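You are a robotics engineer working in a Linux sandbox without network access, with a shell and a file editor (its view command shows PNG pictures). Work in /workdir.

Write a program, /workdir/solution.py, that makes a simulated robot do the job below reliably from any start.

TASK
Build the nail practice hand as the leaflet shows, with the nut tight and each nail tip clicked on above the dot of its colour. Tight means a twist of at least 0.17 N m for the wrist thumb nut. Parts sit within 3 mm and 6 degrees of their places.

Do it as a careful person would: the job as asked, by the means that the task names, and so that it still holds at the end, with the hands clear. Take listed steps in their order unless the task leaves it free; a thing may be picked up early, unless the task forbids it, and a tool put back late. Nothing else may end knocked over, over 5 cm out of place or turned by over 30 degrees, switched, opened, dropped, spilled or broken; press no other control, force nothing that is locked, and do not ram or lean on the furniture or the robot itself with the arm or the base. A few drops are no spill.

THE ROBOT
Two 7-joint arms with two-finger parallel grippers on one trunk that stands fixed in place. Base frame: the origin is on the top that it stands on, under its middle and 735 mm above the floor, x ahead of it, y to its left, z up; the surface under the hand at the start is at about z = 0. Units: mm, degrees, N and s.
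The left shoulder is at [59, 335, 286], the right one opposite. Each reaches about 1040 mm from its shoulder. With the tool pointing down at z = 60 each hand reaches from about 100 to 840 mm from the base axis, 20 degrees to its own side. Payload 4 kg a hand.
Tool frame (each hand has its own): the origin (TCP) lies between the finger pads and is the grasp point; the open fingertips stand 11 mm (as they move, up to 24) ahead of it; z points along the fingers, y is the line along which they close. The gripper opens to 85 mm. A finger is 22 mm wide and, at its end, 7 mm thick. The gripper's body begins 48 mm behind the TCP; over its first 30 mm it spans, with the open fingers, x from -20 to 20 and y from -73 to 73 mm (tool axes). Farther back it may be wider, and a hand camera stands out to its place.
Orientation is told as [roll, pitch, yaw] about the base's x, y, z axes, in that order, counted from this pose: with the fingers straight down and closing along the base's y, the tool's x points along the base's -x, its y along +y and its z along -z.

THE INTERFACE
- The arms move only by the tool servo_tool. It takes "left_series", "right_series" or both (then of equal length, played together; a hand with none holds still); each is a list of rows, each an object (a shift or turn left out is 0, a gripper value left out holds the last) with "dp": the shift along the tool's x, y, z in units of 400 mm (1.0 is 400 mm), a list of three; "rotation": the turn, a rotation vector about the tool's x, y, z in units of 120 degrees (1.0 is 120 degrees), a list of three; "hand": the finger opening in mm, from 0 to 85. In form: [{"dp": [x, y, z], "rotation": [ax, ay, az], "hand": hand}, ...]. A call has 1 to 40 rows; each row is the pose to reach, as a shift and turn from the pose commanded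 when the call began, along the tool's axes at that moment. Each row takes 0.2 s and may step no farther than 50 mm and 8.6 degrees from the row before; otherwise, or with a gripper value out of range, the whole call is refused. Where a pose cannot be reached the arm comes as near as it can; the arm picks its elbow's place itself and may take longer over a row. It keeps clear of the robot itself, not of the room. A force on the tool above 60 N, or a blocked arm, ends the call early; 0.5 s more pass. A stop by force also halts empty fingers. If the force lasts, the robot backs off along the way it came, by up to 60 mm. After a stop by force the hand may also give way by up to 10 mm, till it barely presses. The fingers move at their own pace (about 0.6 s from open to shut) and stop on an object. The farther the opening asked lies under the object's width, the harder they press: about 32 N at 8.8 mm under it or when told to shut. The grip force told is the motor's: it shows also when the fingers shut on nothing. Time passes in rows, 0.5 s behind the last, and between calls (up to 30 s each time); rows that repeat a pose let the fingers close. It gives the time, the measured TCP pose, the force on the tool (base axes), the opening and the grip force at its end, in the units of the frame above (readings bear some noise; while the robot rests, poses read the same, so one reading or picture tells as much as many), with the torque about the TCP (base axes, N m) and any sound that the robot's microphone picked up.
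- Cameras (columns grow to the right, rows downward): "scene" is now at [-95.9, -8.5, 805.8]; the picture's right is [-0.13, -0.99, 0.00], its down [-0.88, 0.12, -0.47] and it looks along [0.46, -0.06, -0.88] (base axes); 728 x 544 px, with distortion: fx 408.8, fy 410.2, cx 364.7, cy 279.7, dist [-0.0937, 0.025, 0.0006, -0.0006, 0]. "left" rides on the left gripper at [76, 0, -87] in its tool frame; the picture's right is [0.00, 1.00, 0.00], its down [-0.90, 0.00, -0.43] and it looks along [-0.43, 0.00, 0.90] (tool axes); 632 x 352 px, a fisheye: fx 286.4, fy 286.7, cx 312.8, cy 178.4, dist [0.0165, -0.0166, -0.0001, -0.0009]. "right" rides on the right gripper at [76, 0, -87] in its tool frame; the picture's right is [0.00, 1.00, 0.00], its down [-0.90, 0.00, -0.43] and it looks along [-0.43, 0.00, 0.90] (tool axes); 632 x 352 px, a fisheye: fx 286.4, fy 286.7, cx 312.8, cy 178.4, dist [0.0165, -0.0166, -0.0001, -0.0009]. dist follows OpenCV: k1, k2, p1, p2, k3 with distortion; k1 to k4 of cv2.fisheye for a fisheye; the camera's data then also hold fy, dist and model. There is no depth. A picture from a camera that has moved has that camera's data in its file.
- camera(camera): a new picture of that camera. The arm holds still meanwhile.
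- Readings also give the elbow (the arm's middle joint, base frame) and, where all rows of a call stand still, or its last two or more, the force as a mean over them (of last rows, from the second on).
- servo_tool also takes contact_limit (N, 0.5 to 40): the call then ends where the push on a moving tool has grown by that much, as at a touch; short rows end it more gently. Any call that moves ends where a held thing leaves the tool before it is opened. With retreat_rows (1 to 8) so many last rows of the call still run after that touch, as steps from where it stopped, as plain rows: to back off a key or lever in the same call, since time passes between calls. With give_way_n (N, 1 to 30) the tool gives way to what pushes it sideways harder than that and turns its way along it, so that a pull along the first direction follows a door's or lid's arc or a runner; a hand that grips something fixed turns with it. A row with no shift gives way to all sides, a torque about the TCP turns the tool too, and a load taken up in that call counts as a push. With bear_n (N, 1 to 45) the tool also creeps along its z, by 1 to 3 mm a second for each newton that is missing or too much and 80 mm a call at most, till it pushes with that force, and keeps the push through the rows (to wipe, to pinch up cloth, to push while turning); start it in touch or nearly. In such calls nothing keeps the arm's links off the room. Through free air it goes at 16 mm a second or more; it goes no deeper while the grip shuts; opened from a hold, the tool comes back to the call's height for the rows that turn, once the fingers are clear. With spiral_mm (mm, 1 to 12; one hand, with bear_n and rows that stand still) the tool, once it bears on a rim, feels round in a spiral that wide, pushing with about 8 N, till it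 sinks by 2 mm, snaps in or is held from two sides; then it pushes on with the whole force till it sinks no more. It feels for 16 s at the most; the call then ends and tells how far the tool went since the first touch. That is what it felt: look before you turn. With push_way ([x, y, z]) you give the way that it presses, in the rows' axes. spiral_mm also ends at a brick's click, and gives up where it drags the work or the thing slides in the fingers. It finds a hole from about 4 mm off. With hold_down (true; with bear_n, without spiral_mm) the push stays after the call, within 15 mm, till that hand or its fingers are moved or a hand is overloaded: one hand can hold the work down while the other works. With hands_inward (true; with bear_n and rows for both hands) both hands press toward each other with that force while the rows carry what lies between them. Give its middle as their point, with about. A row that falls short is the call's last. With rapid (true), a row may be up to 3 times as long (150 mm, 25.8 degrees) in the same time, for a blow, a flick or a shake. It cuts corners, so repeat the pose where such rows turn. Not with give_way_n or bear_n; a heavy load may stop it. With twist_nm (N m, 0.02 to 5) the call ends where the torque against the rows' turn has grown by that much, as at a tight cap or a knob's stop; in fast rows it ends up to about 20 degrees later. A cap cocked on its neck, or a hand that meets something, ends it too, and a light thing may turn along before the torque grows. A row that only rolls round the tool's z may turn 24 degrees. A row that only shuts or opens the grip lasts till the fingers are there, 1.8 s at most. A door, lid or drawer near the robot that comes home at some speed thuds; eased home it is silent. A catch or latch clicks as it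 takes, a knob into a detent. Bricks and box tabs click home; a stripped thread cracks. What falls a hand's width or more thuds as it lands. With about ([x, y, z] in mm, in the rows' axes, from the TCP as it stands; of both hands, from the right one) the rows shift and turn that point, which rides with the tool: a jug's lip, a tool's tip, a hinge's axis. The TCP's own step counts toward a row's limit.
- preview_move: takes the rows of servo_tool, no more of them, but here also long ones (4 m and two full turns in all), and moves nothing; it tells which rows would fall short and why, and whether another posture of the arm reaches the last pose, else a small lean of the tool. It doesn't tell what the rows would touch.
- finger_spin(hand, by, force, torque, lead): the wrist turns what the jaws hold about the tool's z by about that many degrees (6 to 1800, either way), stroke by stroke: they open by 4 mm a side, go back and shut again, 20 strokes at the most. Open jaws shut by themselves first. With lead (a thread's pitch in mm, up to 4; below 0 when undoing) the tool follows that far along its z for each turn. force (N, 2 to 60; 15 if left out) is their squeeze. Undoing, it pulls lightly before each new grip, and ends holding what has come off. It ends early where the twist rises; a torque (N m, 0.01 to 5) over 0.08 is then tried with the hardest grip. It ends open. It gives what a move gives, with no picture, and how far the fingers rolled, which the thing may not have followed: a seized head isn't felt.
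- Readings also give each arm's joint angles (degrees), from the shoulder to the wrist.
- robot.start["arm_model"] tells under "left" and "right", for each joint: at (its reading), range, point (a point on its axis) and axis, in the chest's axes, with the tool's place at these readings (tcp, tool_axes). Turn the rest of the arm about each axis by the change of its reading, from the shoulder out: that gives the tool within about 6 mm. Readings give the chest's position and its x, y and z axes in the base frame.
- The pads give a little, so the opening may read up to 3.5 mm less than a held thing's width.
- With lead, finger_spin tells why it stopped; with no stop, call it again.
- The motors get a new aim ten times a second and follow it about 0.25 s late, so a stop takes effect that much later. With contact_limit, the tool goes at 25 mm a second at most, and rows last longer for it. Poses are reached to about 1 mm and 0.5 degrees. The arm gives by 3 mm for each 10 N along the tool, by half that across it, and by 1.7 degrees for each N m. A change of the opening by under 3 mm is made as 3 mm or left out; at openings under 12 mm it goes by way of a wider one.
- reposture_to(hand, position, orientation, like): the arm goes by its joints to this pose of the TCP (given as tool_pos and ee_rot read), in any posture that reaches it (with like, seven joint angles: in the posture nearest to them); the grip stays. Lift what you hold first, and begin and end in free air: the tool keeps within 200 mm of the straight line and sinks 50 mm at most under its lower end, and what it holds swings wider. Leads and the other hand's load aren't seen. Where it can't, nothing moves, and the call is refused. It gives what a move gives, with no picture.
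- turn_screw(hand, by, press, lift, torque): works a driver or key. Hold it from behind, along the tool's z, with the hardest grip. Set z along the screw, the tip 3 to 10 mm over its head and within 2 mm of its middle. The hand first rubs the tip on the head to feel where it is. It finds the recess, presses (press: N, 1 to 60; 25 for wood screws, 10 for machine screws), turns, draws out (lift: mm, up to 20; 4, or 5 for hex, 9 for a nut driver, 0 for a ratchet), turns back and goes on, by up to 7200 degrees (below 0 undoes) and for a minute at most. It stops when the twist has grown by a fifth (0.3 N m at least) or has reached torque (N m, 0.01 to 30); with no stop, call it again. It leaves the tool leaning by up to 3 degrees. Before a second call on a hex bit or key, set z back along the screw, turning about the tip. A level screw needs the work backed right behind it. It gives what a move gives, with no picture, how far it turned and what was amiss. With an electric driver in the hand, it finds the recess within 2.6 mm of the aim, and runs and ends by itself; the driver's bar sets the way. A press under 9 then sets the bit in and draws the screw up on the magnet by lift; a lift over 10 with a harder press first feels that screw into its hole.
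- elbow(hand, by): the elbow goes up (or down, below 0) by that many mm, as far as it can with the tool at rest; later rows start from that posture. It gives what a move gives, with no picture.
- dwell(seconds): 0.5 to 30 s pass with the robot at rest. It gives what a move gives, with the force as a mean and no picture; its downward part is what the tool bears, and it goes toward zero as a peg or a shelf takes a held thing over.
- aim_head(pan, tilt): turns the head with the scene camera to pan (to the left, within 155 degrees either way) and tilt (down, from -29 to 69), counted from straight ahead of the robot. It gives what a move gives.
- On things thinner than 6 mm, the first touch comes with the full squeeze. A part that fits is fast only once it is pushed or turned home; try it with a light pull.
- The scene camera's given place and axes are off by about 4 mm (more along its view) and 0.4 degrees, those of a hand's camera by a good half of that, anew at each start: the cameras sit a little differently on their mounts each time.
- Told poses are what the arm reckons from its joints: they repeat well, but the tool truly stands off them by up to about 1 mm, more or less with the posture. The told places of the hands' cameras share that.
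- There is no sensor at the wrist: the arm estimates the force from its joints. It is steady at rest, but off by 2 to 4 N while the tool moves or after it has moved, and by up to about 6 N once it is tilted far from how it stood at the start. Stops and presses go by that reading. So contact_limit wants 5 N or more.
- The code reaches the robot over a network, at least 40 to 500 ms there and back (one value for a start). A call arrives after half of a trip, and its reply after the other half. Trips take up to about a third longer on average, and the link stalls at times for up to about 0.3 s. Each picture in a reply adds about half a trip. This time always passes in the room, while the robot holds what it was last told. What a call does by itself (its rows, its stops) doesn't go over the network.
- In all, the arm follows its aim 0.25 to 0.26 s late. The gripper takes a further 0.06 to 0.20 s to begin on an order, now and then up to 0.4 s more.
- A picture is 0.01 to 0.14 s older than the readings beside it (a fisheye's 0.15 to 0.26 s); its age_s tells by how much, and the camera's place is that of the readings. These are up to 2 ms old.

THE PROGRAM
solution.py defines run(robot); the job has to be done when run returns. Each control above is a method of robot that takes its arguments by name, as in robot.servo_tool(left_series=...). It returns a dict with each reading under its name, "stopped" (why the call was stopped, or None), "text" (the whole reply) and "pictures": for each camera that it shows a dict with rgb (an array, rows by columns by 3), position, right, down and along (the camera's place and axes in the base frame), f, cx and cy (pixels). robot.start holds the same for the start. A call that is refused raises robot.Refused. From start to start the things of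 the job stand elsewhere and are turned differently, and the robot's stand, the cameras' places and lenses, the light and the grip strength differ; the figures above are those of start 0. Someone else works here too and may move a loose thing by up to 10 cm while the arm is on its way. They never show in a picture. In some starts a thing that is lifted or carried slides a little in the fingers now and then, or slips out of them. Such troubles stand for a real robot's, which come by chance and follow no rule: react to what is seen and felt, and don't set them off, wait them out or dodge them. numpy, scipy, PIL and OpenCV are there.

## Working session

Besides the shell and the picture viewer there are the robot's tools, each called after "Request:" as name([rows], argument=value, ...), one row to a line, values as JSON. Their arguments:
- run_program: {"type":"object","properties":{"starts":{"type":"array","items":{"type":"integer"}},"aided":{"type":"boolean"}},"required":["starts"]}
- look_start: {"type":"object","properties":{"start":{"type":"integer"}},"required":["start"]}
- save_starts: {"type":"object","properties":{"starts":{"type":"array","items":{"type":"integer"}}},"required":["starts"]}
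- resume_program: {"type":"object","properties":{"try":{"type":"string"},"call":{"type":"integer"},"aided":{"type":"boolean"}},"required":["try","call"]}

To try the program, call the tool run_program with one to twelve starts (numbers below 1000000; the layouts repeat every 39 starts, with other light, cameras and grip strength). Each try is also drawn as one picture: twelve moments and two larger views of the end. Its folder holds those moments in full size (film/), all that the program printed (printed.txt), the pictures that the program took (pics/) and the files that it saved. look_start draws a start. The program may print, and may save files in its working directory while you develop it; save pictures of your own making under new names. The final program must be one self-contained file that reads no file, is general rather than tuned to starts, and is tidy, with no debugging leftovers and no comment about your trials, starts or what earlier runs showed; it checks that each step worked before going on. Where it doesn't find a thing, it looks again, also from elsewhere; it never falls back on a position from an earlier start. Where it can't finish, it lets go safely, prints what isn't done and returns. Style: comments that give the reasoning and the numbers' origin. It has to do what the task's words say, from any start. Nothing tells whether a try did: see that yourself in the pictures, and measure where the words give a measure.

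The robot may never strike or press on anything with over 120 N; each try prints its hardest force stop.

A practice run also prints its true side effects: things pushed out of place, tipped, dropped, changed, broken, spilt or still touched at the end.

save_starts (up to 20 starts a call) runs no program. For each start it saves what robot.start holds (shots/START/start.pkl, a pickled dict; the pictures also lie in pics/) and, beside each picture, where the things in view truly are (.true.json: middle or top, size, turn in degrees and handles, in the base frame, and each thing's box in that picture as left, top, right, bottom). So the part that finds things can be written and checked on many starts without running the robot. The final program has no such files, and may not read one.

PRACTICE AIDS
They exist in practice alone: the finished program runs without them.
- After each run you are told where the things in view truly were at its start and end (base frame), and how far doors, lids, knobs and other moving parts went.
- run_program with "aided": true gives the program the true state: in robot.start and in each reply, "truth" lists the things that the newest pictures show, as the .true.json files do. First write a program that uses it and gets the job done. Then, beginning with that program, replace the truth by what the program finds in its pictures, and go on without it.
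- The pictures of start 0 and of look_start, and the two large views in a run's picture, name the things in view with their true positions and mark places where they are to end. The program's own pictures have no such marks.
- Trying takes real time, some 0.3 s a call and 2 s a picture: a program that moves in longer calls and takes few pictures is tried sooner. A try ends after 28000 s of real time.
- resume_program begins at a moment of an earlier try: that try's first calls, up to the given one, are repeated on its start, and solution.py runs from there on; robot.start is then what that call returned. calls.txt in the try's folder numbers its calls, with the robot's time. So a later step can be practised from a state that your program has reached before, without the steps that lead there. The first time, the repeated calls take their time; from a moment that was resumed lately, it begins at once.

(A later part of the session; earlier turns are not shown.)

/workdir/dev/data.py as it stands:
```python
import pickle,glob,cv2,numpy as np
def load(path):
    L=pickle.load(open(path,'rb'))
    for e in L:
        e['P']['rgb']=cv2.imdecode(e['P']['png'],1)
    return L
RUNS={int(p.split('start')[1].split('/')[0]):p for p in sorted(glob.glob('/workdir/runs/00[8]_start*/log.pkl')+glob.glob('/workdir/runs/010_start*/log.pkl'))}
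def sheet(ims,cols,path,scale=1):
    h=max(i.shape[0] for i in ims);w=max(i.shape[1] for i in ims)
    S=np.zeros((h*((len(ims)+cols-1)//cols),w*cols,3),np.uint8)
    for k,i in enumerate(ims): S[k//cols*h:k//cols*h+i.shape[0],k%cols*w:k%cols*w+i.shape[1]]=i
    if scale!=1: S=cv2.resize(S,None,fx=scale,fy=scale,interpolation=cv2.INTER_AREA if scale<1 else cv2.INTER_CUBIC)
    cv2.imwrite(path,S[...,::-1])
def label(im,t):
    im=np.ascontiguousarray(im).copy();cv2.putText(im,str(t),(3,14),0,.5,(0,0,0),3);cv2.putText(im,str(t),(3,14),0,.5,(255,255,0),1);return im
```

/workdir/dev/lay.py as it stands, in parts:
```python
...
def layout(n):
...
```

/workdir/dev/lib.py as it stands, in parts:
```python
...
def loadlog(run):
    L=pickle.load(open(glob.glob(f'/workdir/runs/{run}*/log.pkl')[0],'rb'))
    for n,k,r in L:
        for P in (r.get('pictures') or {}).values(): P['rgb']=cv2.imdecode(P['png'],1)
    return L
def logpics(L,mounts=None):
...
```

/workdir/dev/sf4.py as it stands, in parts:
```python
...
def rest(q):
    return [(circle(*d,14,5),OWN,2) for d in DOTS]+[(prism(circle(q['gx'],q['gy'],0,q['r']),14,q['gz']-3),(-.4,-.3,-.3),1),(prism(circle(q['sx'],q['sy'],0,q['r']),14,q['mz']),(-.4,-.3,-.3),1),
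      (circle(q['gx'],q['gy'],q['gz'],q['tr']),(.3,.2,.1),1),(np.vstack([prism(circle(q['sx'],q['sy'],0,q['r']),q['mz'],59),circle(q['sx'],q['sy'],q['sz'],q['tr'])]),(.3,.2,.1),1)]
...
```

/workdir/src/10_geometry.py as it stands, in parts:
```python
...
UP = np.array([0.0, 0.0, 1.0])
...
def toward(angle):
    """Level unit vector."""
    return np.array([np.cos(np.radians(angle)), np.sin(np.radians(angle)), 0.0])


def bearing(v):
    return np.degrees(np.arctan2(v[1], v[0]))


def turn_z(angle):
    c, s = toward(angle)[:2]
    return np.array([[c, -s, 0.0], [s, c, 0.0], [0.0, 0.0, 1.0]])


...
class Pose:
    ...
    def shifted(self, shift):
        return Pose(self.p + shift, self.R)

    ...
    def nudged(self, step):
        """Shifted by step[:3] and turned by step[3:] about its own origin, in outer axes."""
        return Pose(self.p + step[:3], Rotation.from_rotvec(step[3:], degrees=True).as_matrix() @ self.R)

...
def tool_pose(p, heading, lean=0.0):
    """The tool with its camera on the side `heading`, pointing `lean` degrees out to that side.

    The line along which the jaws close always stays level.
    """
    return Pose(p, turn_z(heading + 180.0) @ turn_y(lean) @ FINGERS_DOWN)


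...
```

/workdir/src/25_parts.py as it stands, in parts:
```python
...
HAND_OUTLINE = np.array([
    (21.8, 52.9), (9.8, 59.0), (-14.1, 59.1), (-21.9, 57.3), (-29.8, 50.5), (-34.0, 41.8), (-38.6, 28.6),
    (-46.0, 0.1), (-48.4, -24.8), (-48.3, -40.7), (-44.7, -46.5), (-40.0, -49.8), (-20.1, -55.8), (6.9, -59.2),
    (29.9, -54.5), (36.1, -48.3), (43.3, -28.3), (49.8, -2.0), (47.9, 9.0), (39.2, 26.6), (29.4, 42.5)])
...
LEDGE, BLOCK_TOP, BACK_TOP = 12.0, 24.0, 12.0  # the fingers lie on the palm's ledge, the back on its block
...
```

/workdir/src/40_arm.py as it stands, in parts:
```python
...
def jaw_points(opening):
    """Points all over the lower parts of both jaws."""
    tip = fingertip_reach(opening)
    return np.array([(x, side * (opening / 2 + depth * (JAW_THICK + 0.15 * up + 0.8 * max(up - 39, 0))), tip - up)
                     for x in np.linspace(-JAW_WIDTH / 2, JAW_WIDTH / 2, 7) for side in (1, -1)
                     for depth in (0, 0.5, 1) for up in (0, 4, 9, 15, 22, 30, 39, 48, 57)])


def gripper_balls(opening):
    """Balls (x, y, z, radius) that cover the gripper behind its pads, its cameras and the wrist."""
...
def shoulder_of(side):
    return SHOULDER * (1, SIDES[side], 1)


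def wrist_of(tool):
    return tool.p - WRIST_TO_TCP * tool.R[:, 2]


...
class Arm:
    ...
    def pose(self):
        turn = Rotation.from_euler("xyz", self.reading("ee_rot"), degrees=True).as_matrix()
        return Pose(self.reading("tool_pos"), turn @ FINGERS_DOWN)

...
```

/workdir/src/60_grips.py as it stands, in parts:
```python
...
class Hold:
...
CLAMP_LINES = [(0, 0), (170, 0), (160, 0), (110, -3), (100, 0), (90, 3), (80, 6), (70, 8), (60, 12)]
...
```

View /workdir/tmp/a.png

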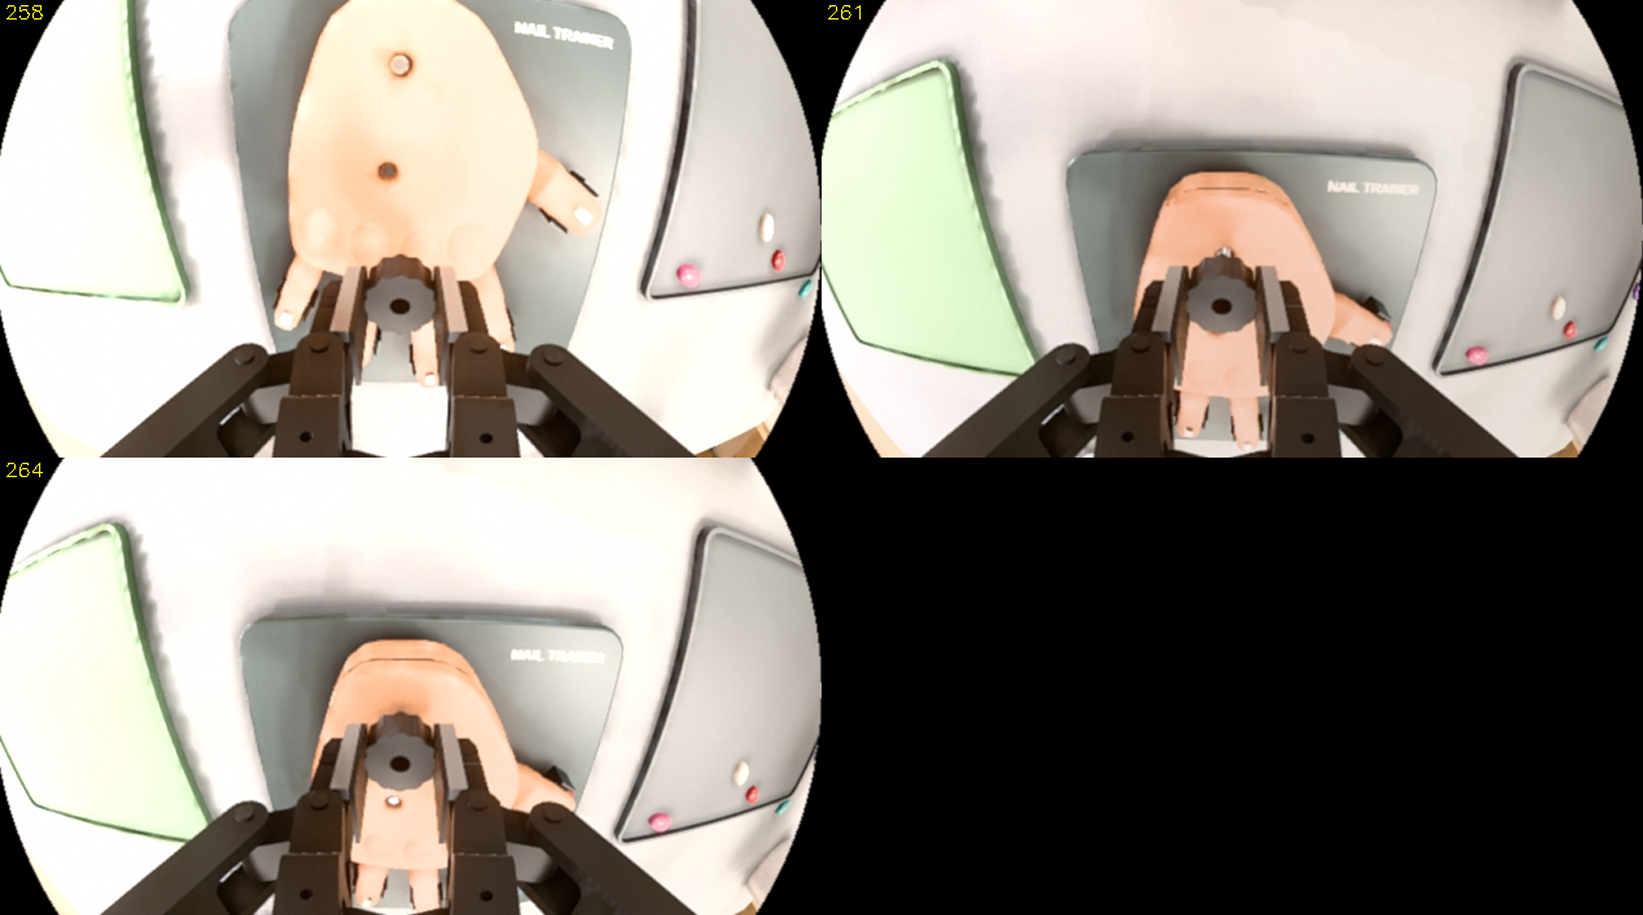

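```bash
cd /workdir && sed -n '155,172p' runs/017_start10/printed.txt | cut -c1-200; cat > dev/_a.py <<'E'
from lib import *
L=loadlog('017_start10')
M={'left':np.array([2.5,.5,-.7,-.3,.1,-.1]),'right':np.array([1,-.5,1.3,.1,.1,-.1])}
P=[p for p in logpics(L,M) if 334<p[0]<372]
print([p[0] for p in P])
sheet([label(p[2].rgb.astype(np.uint8),p[0]) for p in P],2,'tmp/a.png',1.3)
E
python3 dev/_a.py
```

```text
== white tip 326
 holds [('right', array([36.,  0.]))]
located white tip [274.  -67.8   3.9] yaw -53.8 tilt 0.0 0.95 1.00 0.33 T[274, -68] z4 yaw -54 tilt 0
  at grip [-0.3  0.1 -0.2 -0.1 -0.1  0.1] [ 1.4 -0.1  1.4]
  gripped 14.0 34.8 [ 0.6 -0.4  0.  -0.   0.   0.3] 0.75
  rest [276.7 203.8  -0.6] yaw -90.9 tilt 0.0 0.82 0.41 T[277, 203] z0 yaw -91 tilt 0
  base finger [ 0.1  0.1  0.6 -0.   0.  -1.5] 0.73 0.52
  in hand [ 0.   0.5 -0. ] [-0.   0.  -0.1] 0.44 0.67 0.53 [210.6 162.1  69.6] yaw -70.2 tilt 0.1 T[210, 163] z70 yaw -71 tilt 0
  in hand [-1.5 -0.5 -0.8] [-0. 12.  0.] 0.48 0.50 0.45 [211.7 163.6  68.8] yaw -70.0 tilt 12.0 T[210, 163] z70 yaw -71 tilt 0
  peck (-1, 0) 2.5 err [-0.4 -0.1] z 2.7 [ 2.4 -1.1 10.1] then z 2.3 [ 3.5 -2.1 14.9] 
  peck (-1, 0) 2 err [ 0.3 -0.1] z 2.3 [ 2.6 -1.1 10.7] then z 2.3 [ 3.5 -1.8 14.4] 
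  peck (-1, 0) 1.5 err [-0.3 -0.7] z 2.3 [ 2.  -0.8 10.4] then z 2.3 [ 2.8 -1.3 13.9] 
  peck (-1, 0) 1 err [ 0.4 -0.2] z 2.5 [ 1.7 -1.7 11.1] then z 2.5 [ 2.7 -2.5 14.7] 
  peck (-1, 0) 0.5 err [-0.   0.2] z 2.3 [ 2.5 -1.4 10.6] then z 2.2 [ 3.6 -2.1 14.2] 
  peck (-1, 0) 0 err [0.2 0.3] z 2.3 [ 2.3 -1.6 11.1] then z 2.3 [ 3.4 -2.4 14.7] 
  peck (-1, 0) -0.5 err [-0.3 -0.5] z 2.2 [ 1.6 -0.6 10.5] then z 2.2 [ 1.3 -1.2 13.7] 
  peck (-1, 0) -1 err [-0.4  0.2] z 2.1 [ 1.4 -1.4  8.8] then z 2.1 [ 1.7 -1.4 13.7] 
  left white tip [ 6.   1.1 -0.6  0.  -0.   1.3] 0.56 0.86 T[187, 166] z14 yaw 178 tilt 180 wanted [210.1 164.   36.5] yaw -70.0 tilt 0.0
[337, 341, 344, 371]
```

View /workdir/tmp/a.png

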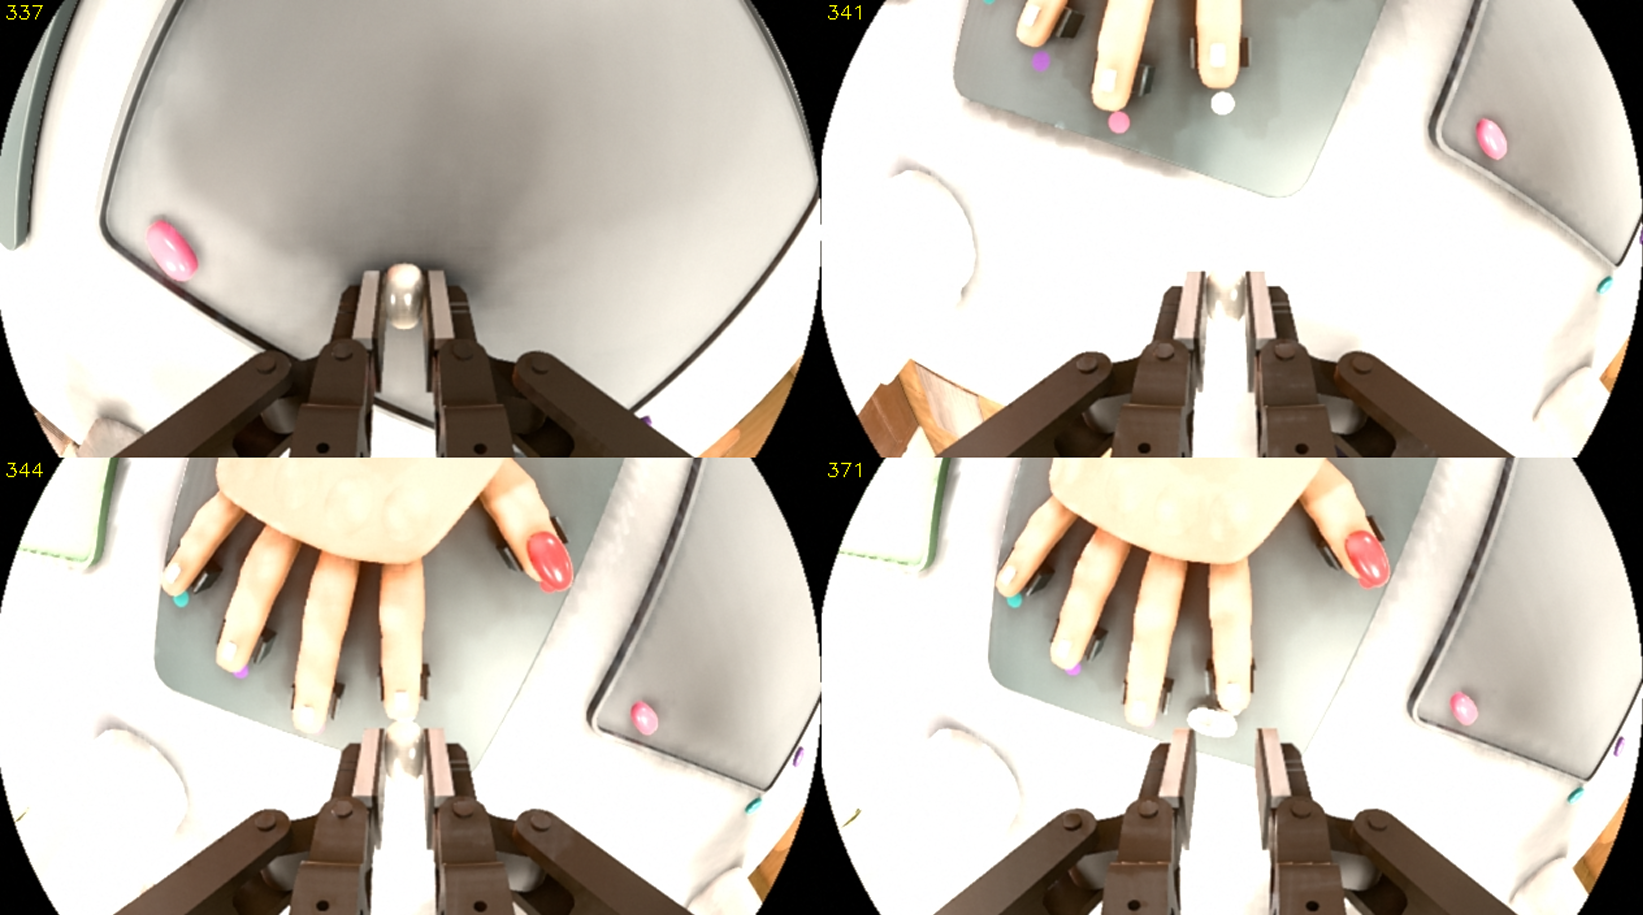

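```bash
cd /workdir
cat > dev/_a.py <<'E'
from lay import *
for n in (0,2,3,6,13,15,17,18,23,24,25):
    c=layout(n);t=c.trays[0]
    print(n,'tray',t.pose.p[:2].round(),round(t.pose.yaw),hasattr(t,'true'),'rest',c.rest.p[:2].round(),*[(p.kind,p.pose.p[:2].round().tolist(),round(p.pose.yaw)) for p in c.loose if p.kind in('back','palm','nut','teal tip')],len(c.loose))
E
python3 dev/_a.py; grep -n -A12 "== back" runs/017_start6/printed.txt | cut -c1-200 | head -40;  grep -n -A45 "== back" runs/017_start3/printed.txt | cut -c1-260 | head -70
```

```text
0 tray [861.   5.] 170 True rest [547.  73.] ('palm', [790.0, -15.0], 170) ('back', [924.0, -53.0], 19) ('teal tip', [91.0, 27.0], -79) ('nut', [798.0, 84.0], -77) 13
2 tray [835. -35.] -180 True rest [541.  28.] ('palm', [768.0, -67.0], -180) ('back', [898.0, -67.0], -180) ('teal tip', [177.0, 28.0], -145) ('nut', [759.0, 105.0], -101) 13
3 tray [841. -52.] -178 True rest [554.  59.] ('palm', [775.0, -86.0], -178) ('back', [905.0, -82.0], -178) ('teal tip', [91.0, 37.0], 22) ('nut', [731.0, 165.0], -97) 13
6 tray [863.  22.] 170 True rest [542.  34.] ('palm', [791.0, 3.0], 170) ('back', [919.0, -20.0], 170) ('teal tip', [100.0, 45.0], -105) ('nut', [981.0, 74.0], -134) 13
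13 tray [835. -35.] -180 True rest [570. -39.] ('palm', [768.0, -67.0], -180) ('back', [898.0, -66.0], -180) ('teal tip', [92.0, 61.0], -135) ('nut', [724.0, 242.0], -107) 13
15 tray [874. -32.] -1 False rest [550.  51.] ('palm', [810.0, -69.0], 179) ('back', [943.0, 15.0], -26) ('teal tip', [311.0, 37.0], -83) ('nut', [749.0, 204.0], 6) 13
17 tray [879.  16.] 156 False rest [541.  38.] ('palm', [786.0, 18.0], 156) ('back', [902.0, -60.0], 119) ('teal tip', [244.0, 35.0], -11) ('nut', [911.0, 76.0], 51) 13
18 tray [888.  -9.] 19 False rest [543.  37.] ('palm', [822.0, -67.0], -161) ('back', [963.0, -24.0], -154) ('teal tip', [192.0, 28.0], 106) ('nut', [781.0, 39.0], -171) 13
23 tray [855.   6.] 164 False rest [552.  22.] ('palm', [781.0, -18.0], 163) ('back', [922.0, -81.0], -13) ('teal tip', [355.0, 35.0], 132) ('nut', [840.0, 70.0], -17) 13
24 tray [867.  -2.] 163 False rest [538.  19.] ('palm', [791.0, -21.0], 163) ('back', [915.0, -59.0], 163) ('teal tip', [116.0, 87.0], -15) ('nut', [888.0, 91.0], -168) 13
25 tray [851.   8.] 178 False rest [547.  36.] ('palm', [782.0, -21.0], 178) ('back', [912.0, -25.0], 178) ('teal tip', [153.0, 127.0], -60) ('nut', [800.0, 102.0], 18) 13
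91:== back 206
92-TROUBLE stuck
93:== back 211
94-TROUBLE stuck
95-Traceback (most recent call last):
96-  File "solution.py", line 1740, in run
97-    try: _run(rec)
98-         ~~~~^^^^^
99-  File "solution.py", line 1706, in run
100-    step(cell,'back',PALM_ON_REST.raised(BLOCK_TOP),None,None,0)
101-    ~~~~^^^^^^^^^^^^^^^^^^^^^^^^^^^^^^^^^^^^^^^^^^^^^^^^^^^^^^^^
102-  File "solution.py", line 1675, in step
103-    print('==',kind,len(REC.log));part,holds=fetch(cell,kind,seat);arm=holds[0].arm
104-                                             ~~~~~^^^^^^^^^^^^^^^^
105-  File "solution.py", line 1658, in fetch
107:== back 246
108-SLIDE back right (np.float64(47.0), np.float64(50.0))
109-located back [905.8 -81.5   4.2] yaw -178.2 tilt 0.0 0.85 0.56 0.41 T[905, -82] z4 yaw -178 tilt 0
110-  [256] servo_tool stopped in row 5 (right hand): the force on the tool changed by as much as was asked; the commanded pose now lies on the row's line, as far along as the tool got
111-  pressed 1.1 [-1.8 -0.7  2.2]
112-  slid [-80.2   8.3   0.    0.    0.  -84.8] [ 1.7 -2.7  0.2]
113-located back [822.5 -77.2   3.9] yaw 84.6 tilt 0.0 0.08 0.63 0.56 T[842, -85] z4 yaw 123 tilt 0
114-TROUBLE the back is not where it was
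115:== back 266
116-SLIDE back right (np.float64(33.0), np.float64(29.999999999999996))
117-located back [843.  -84.    4.3] yaw 122.8 tilt 0.0 0.85 0.79 0.46 T[842, -85] z4 yaw 123 tilt 0
118-  [274] servo_tool stopped in row 5 (right hand): the force on the tool changed by as much as was asked; the commanded pose now lies on the row's line, as far along as the tool got
119-  pressed 0.3 [-0.9 -1.4  4.9]
120-  slid [-57.   -1.    0.    0.    0.  -59.8] [ 2.3 -0.8  3.5]
121-located back [785.8 -85.6   3.2] yaw 66.5 tilt 0.0 0.90 0.80 0.38 T[786, -85] z4 yaw 66 tilt 0
122-SLIDE back right (np.float64(6.537781851606724), np.float64(20.0))
123-elbow right [ 39.7  71.   61.6  51.  -61.4  62.   11.8]
124-  -> [ 30.1  63.4  27.4  50.3 -25.2  50.9  -1.9]
125-located back [786.3 -84.8   4.2] yaw 66.4 tilt 0.0 0.90 0.80 0.41 T[786, -85] z4 yaw 66 tilt 0
126-  [288] servo_tool stopped in row 5 (right hand): the force on the tool changed by as much as was asked; the commanded pose now lies on the row's line, as far along as the tool got
127-  pressed 0.1 [-0.8 -1.7  3.1]
128-  slid [-14.6  13.3   0.    0.    0.  -29.9] [ 1.4 -1.4  2.6]
129-located back [770.6 -71.8   4. ] yaw 44.0 tilt 0.0 0.87 0.79 0.44 T[771, -72] z4 yaw 44 tilt 0
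130- holds [('right', array([97., -0.])), ('left', array([ 98., -20.]))]
131-  rest [553.7  59.7  -1.4] yaw 4.3 tilt 0.0 0.96 0.53 T[554, 59] z0 yaw 4 tilt 0
132-located back [770.6 -71.6   3.3] yaw 43.4 tilt 0.0 0.84 0.86 0.44 T[771, -72] z4 yaw 44 tilt 0
133-  clamp [770.6 -71.6  17.3] yaw 43.4 tilt 0.0 7.0 (array([-0. ,  0.1, -0.1,  0. , -0.1, -0. ]), array([1.4, 1.1, 0.1])) (array([ 0.3,  0.3,  0.2,  0.1, -0.1, -0.1]), array([-1.5,  0.2, -1.6]))
134-  clamp [770.6 -71.6   3.3] yaw 43.4 tilt 0.0 7.0 (array([ 0.3, -0.1, -0.2,  0. , -0.1, -0. ]), array([1.4, 0.6, 0.1])) (array([ 0.4,  0.3,  0.4,  0.1, -0.1, -0.1]), array([-2.2, -0.7,  0.8]))
135-  clamp [770.6 -71.6   3.3] yaw 43.4 tilt 0.0 0.0 (array([-0.2, -0.7, -0.1,  0. , -0.1, -0. ]), array([ 1.9, -1.1, -0.7])) (array([ 0.2,  0.1,  0.1,  0.1, -0.1, -0.1]), array([-1.9,  1.6, -1.6]))
136-  squeeze 2.0
137-  clamp [770.6 -71.6   3.3] yaw 43.4 tilt 0.0 -2.7 (array([ 0.9, -2.7,  0.2, -0.3, -0.2, -0.2]), array([ 2.3, -3. , -0.9])) (array([ 0.8,  2.7, -0.2, -0. ,  0.2,  0.4]), array([-1.1,  1.6, -1.7]))
138-  squeeze 2.9
139-  clamp [770.6 -71.6   3.3] yaw 43.4 tilt 0.0 -5.2 (array([ 1.2, -5.5,  0.2, -0.5, -0.3, -0.3]), array([ 3.6, -5.4, -1.1])) (array([ 0.4,  4.1, -0.3,  0.1,  0.3,  0.4]), array([-3.2,  4.1,  0.7]))
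140-  squeeze 5.6
141-  clamp [770.6 -71.6   3.3] yaw 43.4 tilt 0.0 -7.4 (array([ 2.2, -7.5,  0.2, -0.6, -0.3, -0.5]), array([ 4.1, -7.4, -1.2])) (array([ 0.3,  5.9, -0.3,  0.2,  0.3,  0.4]), array([-4.2,  5.8,  1.2]))
142-  squeeze 7.6
143-  clamp [770.6 -71.6   3.3] yaw 43.4 tilt 0.0 -9.2 (array([ 3. , -9.6,  0. , -0.8, -0.4, -0.7]), array([ 5.1, -9. , -1.5])) (array([ 0.4,  7.4, -0.2,  0.2,  0.4,  0.3]), array([-4.8,  8.5,  2. ]))
144-  clamped [ 1.2 -0.4 -0.   0.  -0.   1.2] 0.87 0.71
145-  clamp [770.6 -71.6  70. ] yaw 43.4 tilt 0.0 -9.2 (array([ 2.4, -9.6, -0.3, -0.7, -0.3, -0.7]), array([ 5.5, -7.9, -3.4])) (array([-0.1,  7.3, -2.6,  0.4,  0.4,  0.4]), array([-4.4, 10. , -1.6]))
146-  back [ 0.6 -0.4 -1.1 -0.1 -0.7 -0. ] 0.77 0.72 squeeze 10 [771.7 -72.3  68.7] yaw 44.6 tilt 0.6 T[771, -73] z68 yaw 45 tilt 1
147-  clamp [538.5 105.2  70. ] yaw 4.3 tilt 0.0 -9.2 (array([-1.8, -8.3, -4. , -0.7,  0.6, -0.4]), array([ -2.1, -11. ,  -2.4])) (array([ 3.1,  8.1, -0.1,  0.6, -0.2,  0.6]), array([ 1.6,  9.5, -2.7]))
148-  back [-1.2  0.8  1.7  0.4 -2.5  2. ] 0.68 0.72 squeeze 11 [539.4 106.3  67.5] yaw 7.9 tilt 2.2 T[540, 106] z66 yaw 8 tilt 3
149-  clamp [537.6 104.2  68.6] yaw 0.8 tilt 2.2 -9.2 (array([-2.6, -7.8, -3.9, -1. ,  0.4, -0.3]), array([ -2.9, -10.4,  -2. ])) (array([ 3.5,  8. , -0.4,  0.7, -0.4,  0.7]), array([ 1.8, 11.6, -0.4]))
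150-  back [-1.   0.9  1.8  0.3 -2.4  2. ] 0.68 0.72 squeeze 12 [538.4 105.5  65.8] yaw 4.4 tilt 0.4 T[539, 105] z67 yaw 4 tilt 1
151-  clamp [537.7 103.9  57.7] yaw 0.7 tilt 2.3 -9.2 (array([-2.3, -7.9, -4.4, -0.9,  0.2, -0.4]), array([ -3. , -10. ,   0.9])) (array([ 3.7,  8.3,  0.2,  0.7, -0.5,  0.6]), array([ 2.9, 11.1,  0.5]))
152-  back [-1.   1.2  2.2  0.3 -2.3  2.1] 0.65 0.72 squeeze 12 [539.  105.4  55.2] yaw 4.4 tilt 0.2 T[539, 105] z55 yaw 4 tilt 2
153-  clamp [537.2 103.7  44.5] yaw 0.7 tilt 2.3 -9.2 (array([-2.3, -8.1, -3.3, -0.7,  0.1, -0.3]), array([ -3.9, -10.3,   0.1])) (array([ 4.2,  8.4, -0.1,  0.5, -0.5,  0.6]), array([ 5.2, 10.2, -1.8]))
154-  back [-0.8  1.1  1.5  0.7 -2.4  1.5] 0.73 0.72 squeeze 13 [538.8 105.1  42.7] yaw 3.8 tilt 0.6 T[539, 105] z43 yaw 4 tilt 1
155-  clamp [537.2 103.7  44.5] yaw 0.7 tilt 2.3 7.0 (array([-0.5, -0.6, -0.9, -0.1,  0. ,  0.2]), array([ 0.9,  0.8, -1. ])) (array([-0.8, -0.5, -0. ,  0.1,  0.2,  0.2]), array([-1.1, -0.1, -1.5]))
156-  clamp [537.2 103.7 104.5] yaw 0.7 tilt 2.3 7.0 (array([-0.6, -1. , -0.6, -0.1,  0. ,  0.2]), array([ 1.5, -0.6, -2.3])) (array([-0.3, -0.7, -0. ,  0.1,  0.2,  0.2]), array([-1.3, -0.9, -1. ]))
157-  left T[540, 105] z38 yaw 4 tilt 0 [538.5 105.2  36.6] yaw 4.3 tilt 0.0
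158-== nut 330
159- holds [('left', array([-7.,  0.]))]
160-located nut [730.8 164.8   0.2] yaw -104.8 tilt 0.0 0.93 1.00 0.37 T[731, 165] z0 yaw -97 tilt 0
```

```bash
cd /workdir && cat > dev/_a.py <<'E'
from lay import *
import lib
G=vars(lib)
def fam(opening,leans,rolls):
    def clamps(arm, direction, offset):
        sides, out = ConvexHull(HAND_OUTLINE).equations, toward(direction)
        ahead = sides[sides[:, :2] @ out[:2] > 1e-6]
        starts = np.array([(0, -3, 0) + (offset + way * opening / 2) * toward(direction + 90) for way in (-1, 1)])
        ends = np.array([p - out * np.max((ahead[:, :2] @ p[:2] + ahead[:, 2]) / (ahead[:, :2] @ out[:2])) for p in starts])
        normal, holds = bearing(ends[1] - ends[0]) - 90, []
        for lean, roll, camera_in in itertools.product(leans, rolls, (True, False)):
            tool = tool_pose((0, 0, 0), normal + 180, lean) if camera_in else tool_pose((0, 0, 0), normal, -lean)
            tool = tool.nudged(np.r_[0, 0, 0, roll * toward(normal)])
            jaws = tool.out(jaw_points(opening))
            corners = jaws[::9]
            inner = corners[corners @ toward(normal) < (corners @ toward(normal)).min() + 0.1]
            rise = 1.0 - jaws[:, 2].min()
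            top=np.sort(inner[:, 2])[3]+rise
            if top < BACK_TOP - 2.5:
                shift = (ends.mean(0) - inner.mean(0)) * (1, 1, 0) + rise * UP
                h=Hold(arm, tool.shifted(shift), opening, lean / 10 + abs(roll) / 4, camera_in);h.lr=(lean,roll);holds.append(h)
        return holds
    return clamps
c=layout(6)
for op in (24,16,12):
    print(op,sorted({(h.lr[0],abs(h.lr[1])) for h in fam(op,(0,5,10,15,20),(0,4,8,12,16,20,25))(c.arms[0],0,0)}))
# reach frontier: for back centre y, the largest x with a collision-free pair
c.loose=[];c.trays=[];c.leaflet=None
for op in (24,14):
  f=fam(op,(0,5,10,15,20),(0,4,-4,8,-8,12,-12,16,-16,20,-20))
  pairs=[]
  for d,o in CLAMP_LINES:
    for arms in (c.arms,c.arms[::-1]):
        A,B=f(arms[0],d,o),f(arms[1],d+180,-o)
        for a in A:
            for b in B:
                if a.mounts or b.mounts:
                    ba,bb=(np.c_[h.tool.out(gripper_balls(op)[:,:3]),gripper_balls(op)[:,3]] for h in (a,b))
                    if (cdist(ba[:,:3],bb[:,:3])-ba[:,3:]-bb[:,3]).min()>8: pairs.append((a,b,d))
  W=np.array([[wrist_of(a.tool),wrist_of(b.tool)] for a,b,d in pairs]);S=np.array([[shoulder_of(a.arm.side),shoulder_of(b.arm.side)] for a,b,d in pairs])
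  for y in (-100,-50,0,50,100):
    best=(0,)
    for yaw in range(0,360,5):
        w=W@turn_z(yaw).T+(0,y,4)-S
        x=(np.sqrt(np.maximum(724**2-w[...,1]**2-w[...,2]**2,0))-w[...,0]).min(1);k=x.argmax()
        if x[k]>best[0]: best=(x[k].round(),yaw,pairs[k][2],pairs[k][0].lr,pairs[k][0].mounts,pairs[k][1].lr,pairs[k][1].mounts)
    print(op,y,best)
E
python3 dev/_a.py
```

```text
24 [(0, 0), (0, 4), (0, 8), (0, 12), (5, 0), (5, 4), (5, 8), (5, 12), (10, 0), (10, 4), (10, 8), (15, 0), (15, 4), (20, 0)]
16 [(0, 0), (0, 4), (0, 8), (0, 12), (0, 16), (0, 20), (5, 0), (5, 4), (5, 8), (5, 12), (5, 16), (10, 0), (10, 4), (10, 8), (15, 0), (15, 4), (20, 0)]
12 [(0, 0), (0, 4), (0, 8), (0, 12), (0, 16), (0, 20), (0, 25), (5, 0), (5, 4), (5, 8), (5, 12), (5, 16), (5, 20), (10, 0), (10, 4), (10, 8), (10, 12), (15, 0), (15, 4), (15, 8), (20, 0)]
24 -100 (np.float64(808.0), 60, 60, (15, -4), False, (0, 12), True)
24 -50 (np.float64(810.0), 50, 60, (10, -8), False, (5, 12), True)
24 0 (np.float64(815.0), 30, 60, (5, -12), True, (10, 8), False)
24 50 (np.float64(814.0), 15, 60, (0, -12), True, (15, 4), False)
24 100 (np.float64(818.0), 10, 60, (0, -12), True, (20, 0), False)
14 -100 (np.float64(833.0), 35, 90, (20, 0), True, (0, 20), False)
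14 -50 (np.float64(841.0), 35, 80, (20, 0), True, (0, 20), False)
14 0 (np.float64(850.0), 20, 60, (0, -20), True, (10, 12), False)
14 50 (np.float64(845.0), 5, 60, (0, -20), True, (10, 12), False)
14 100 (np.float64(833.0), 355, 60, (0, -20), True, (20, 0), False)
```

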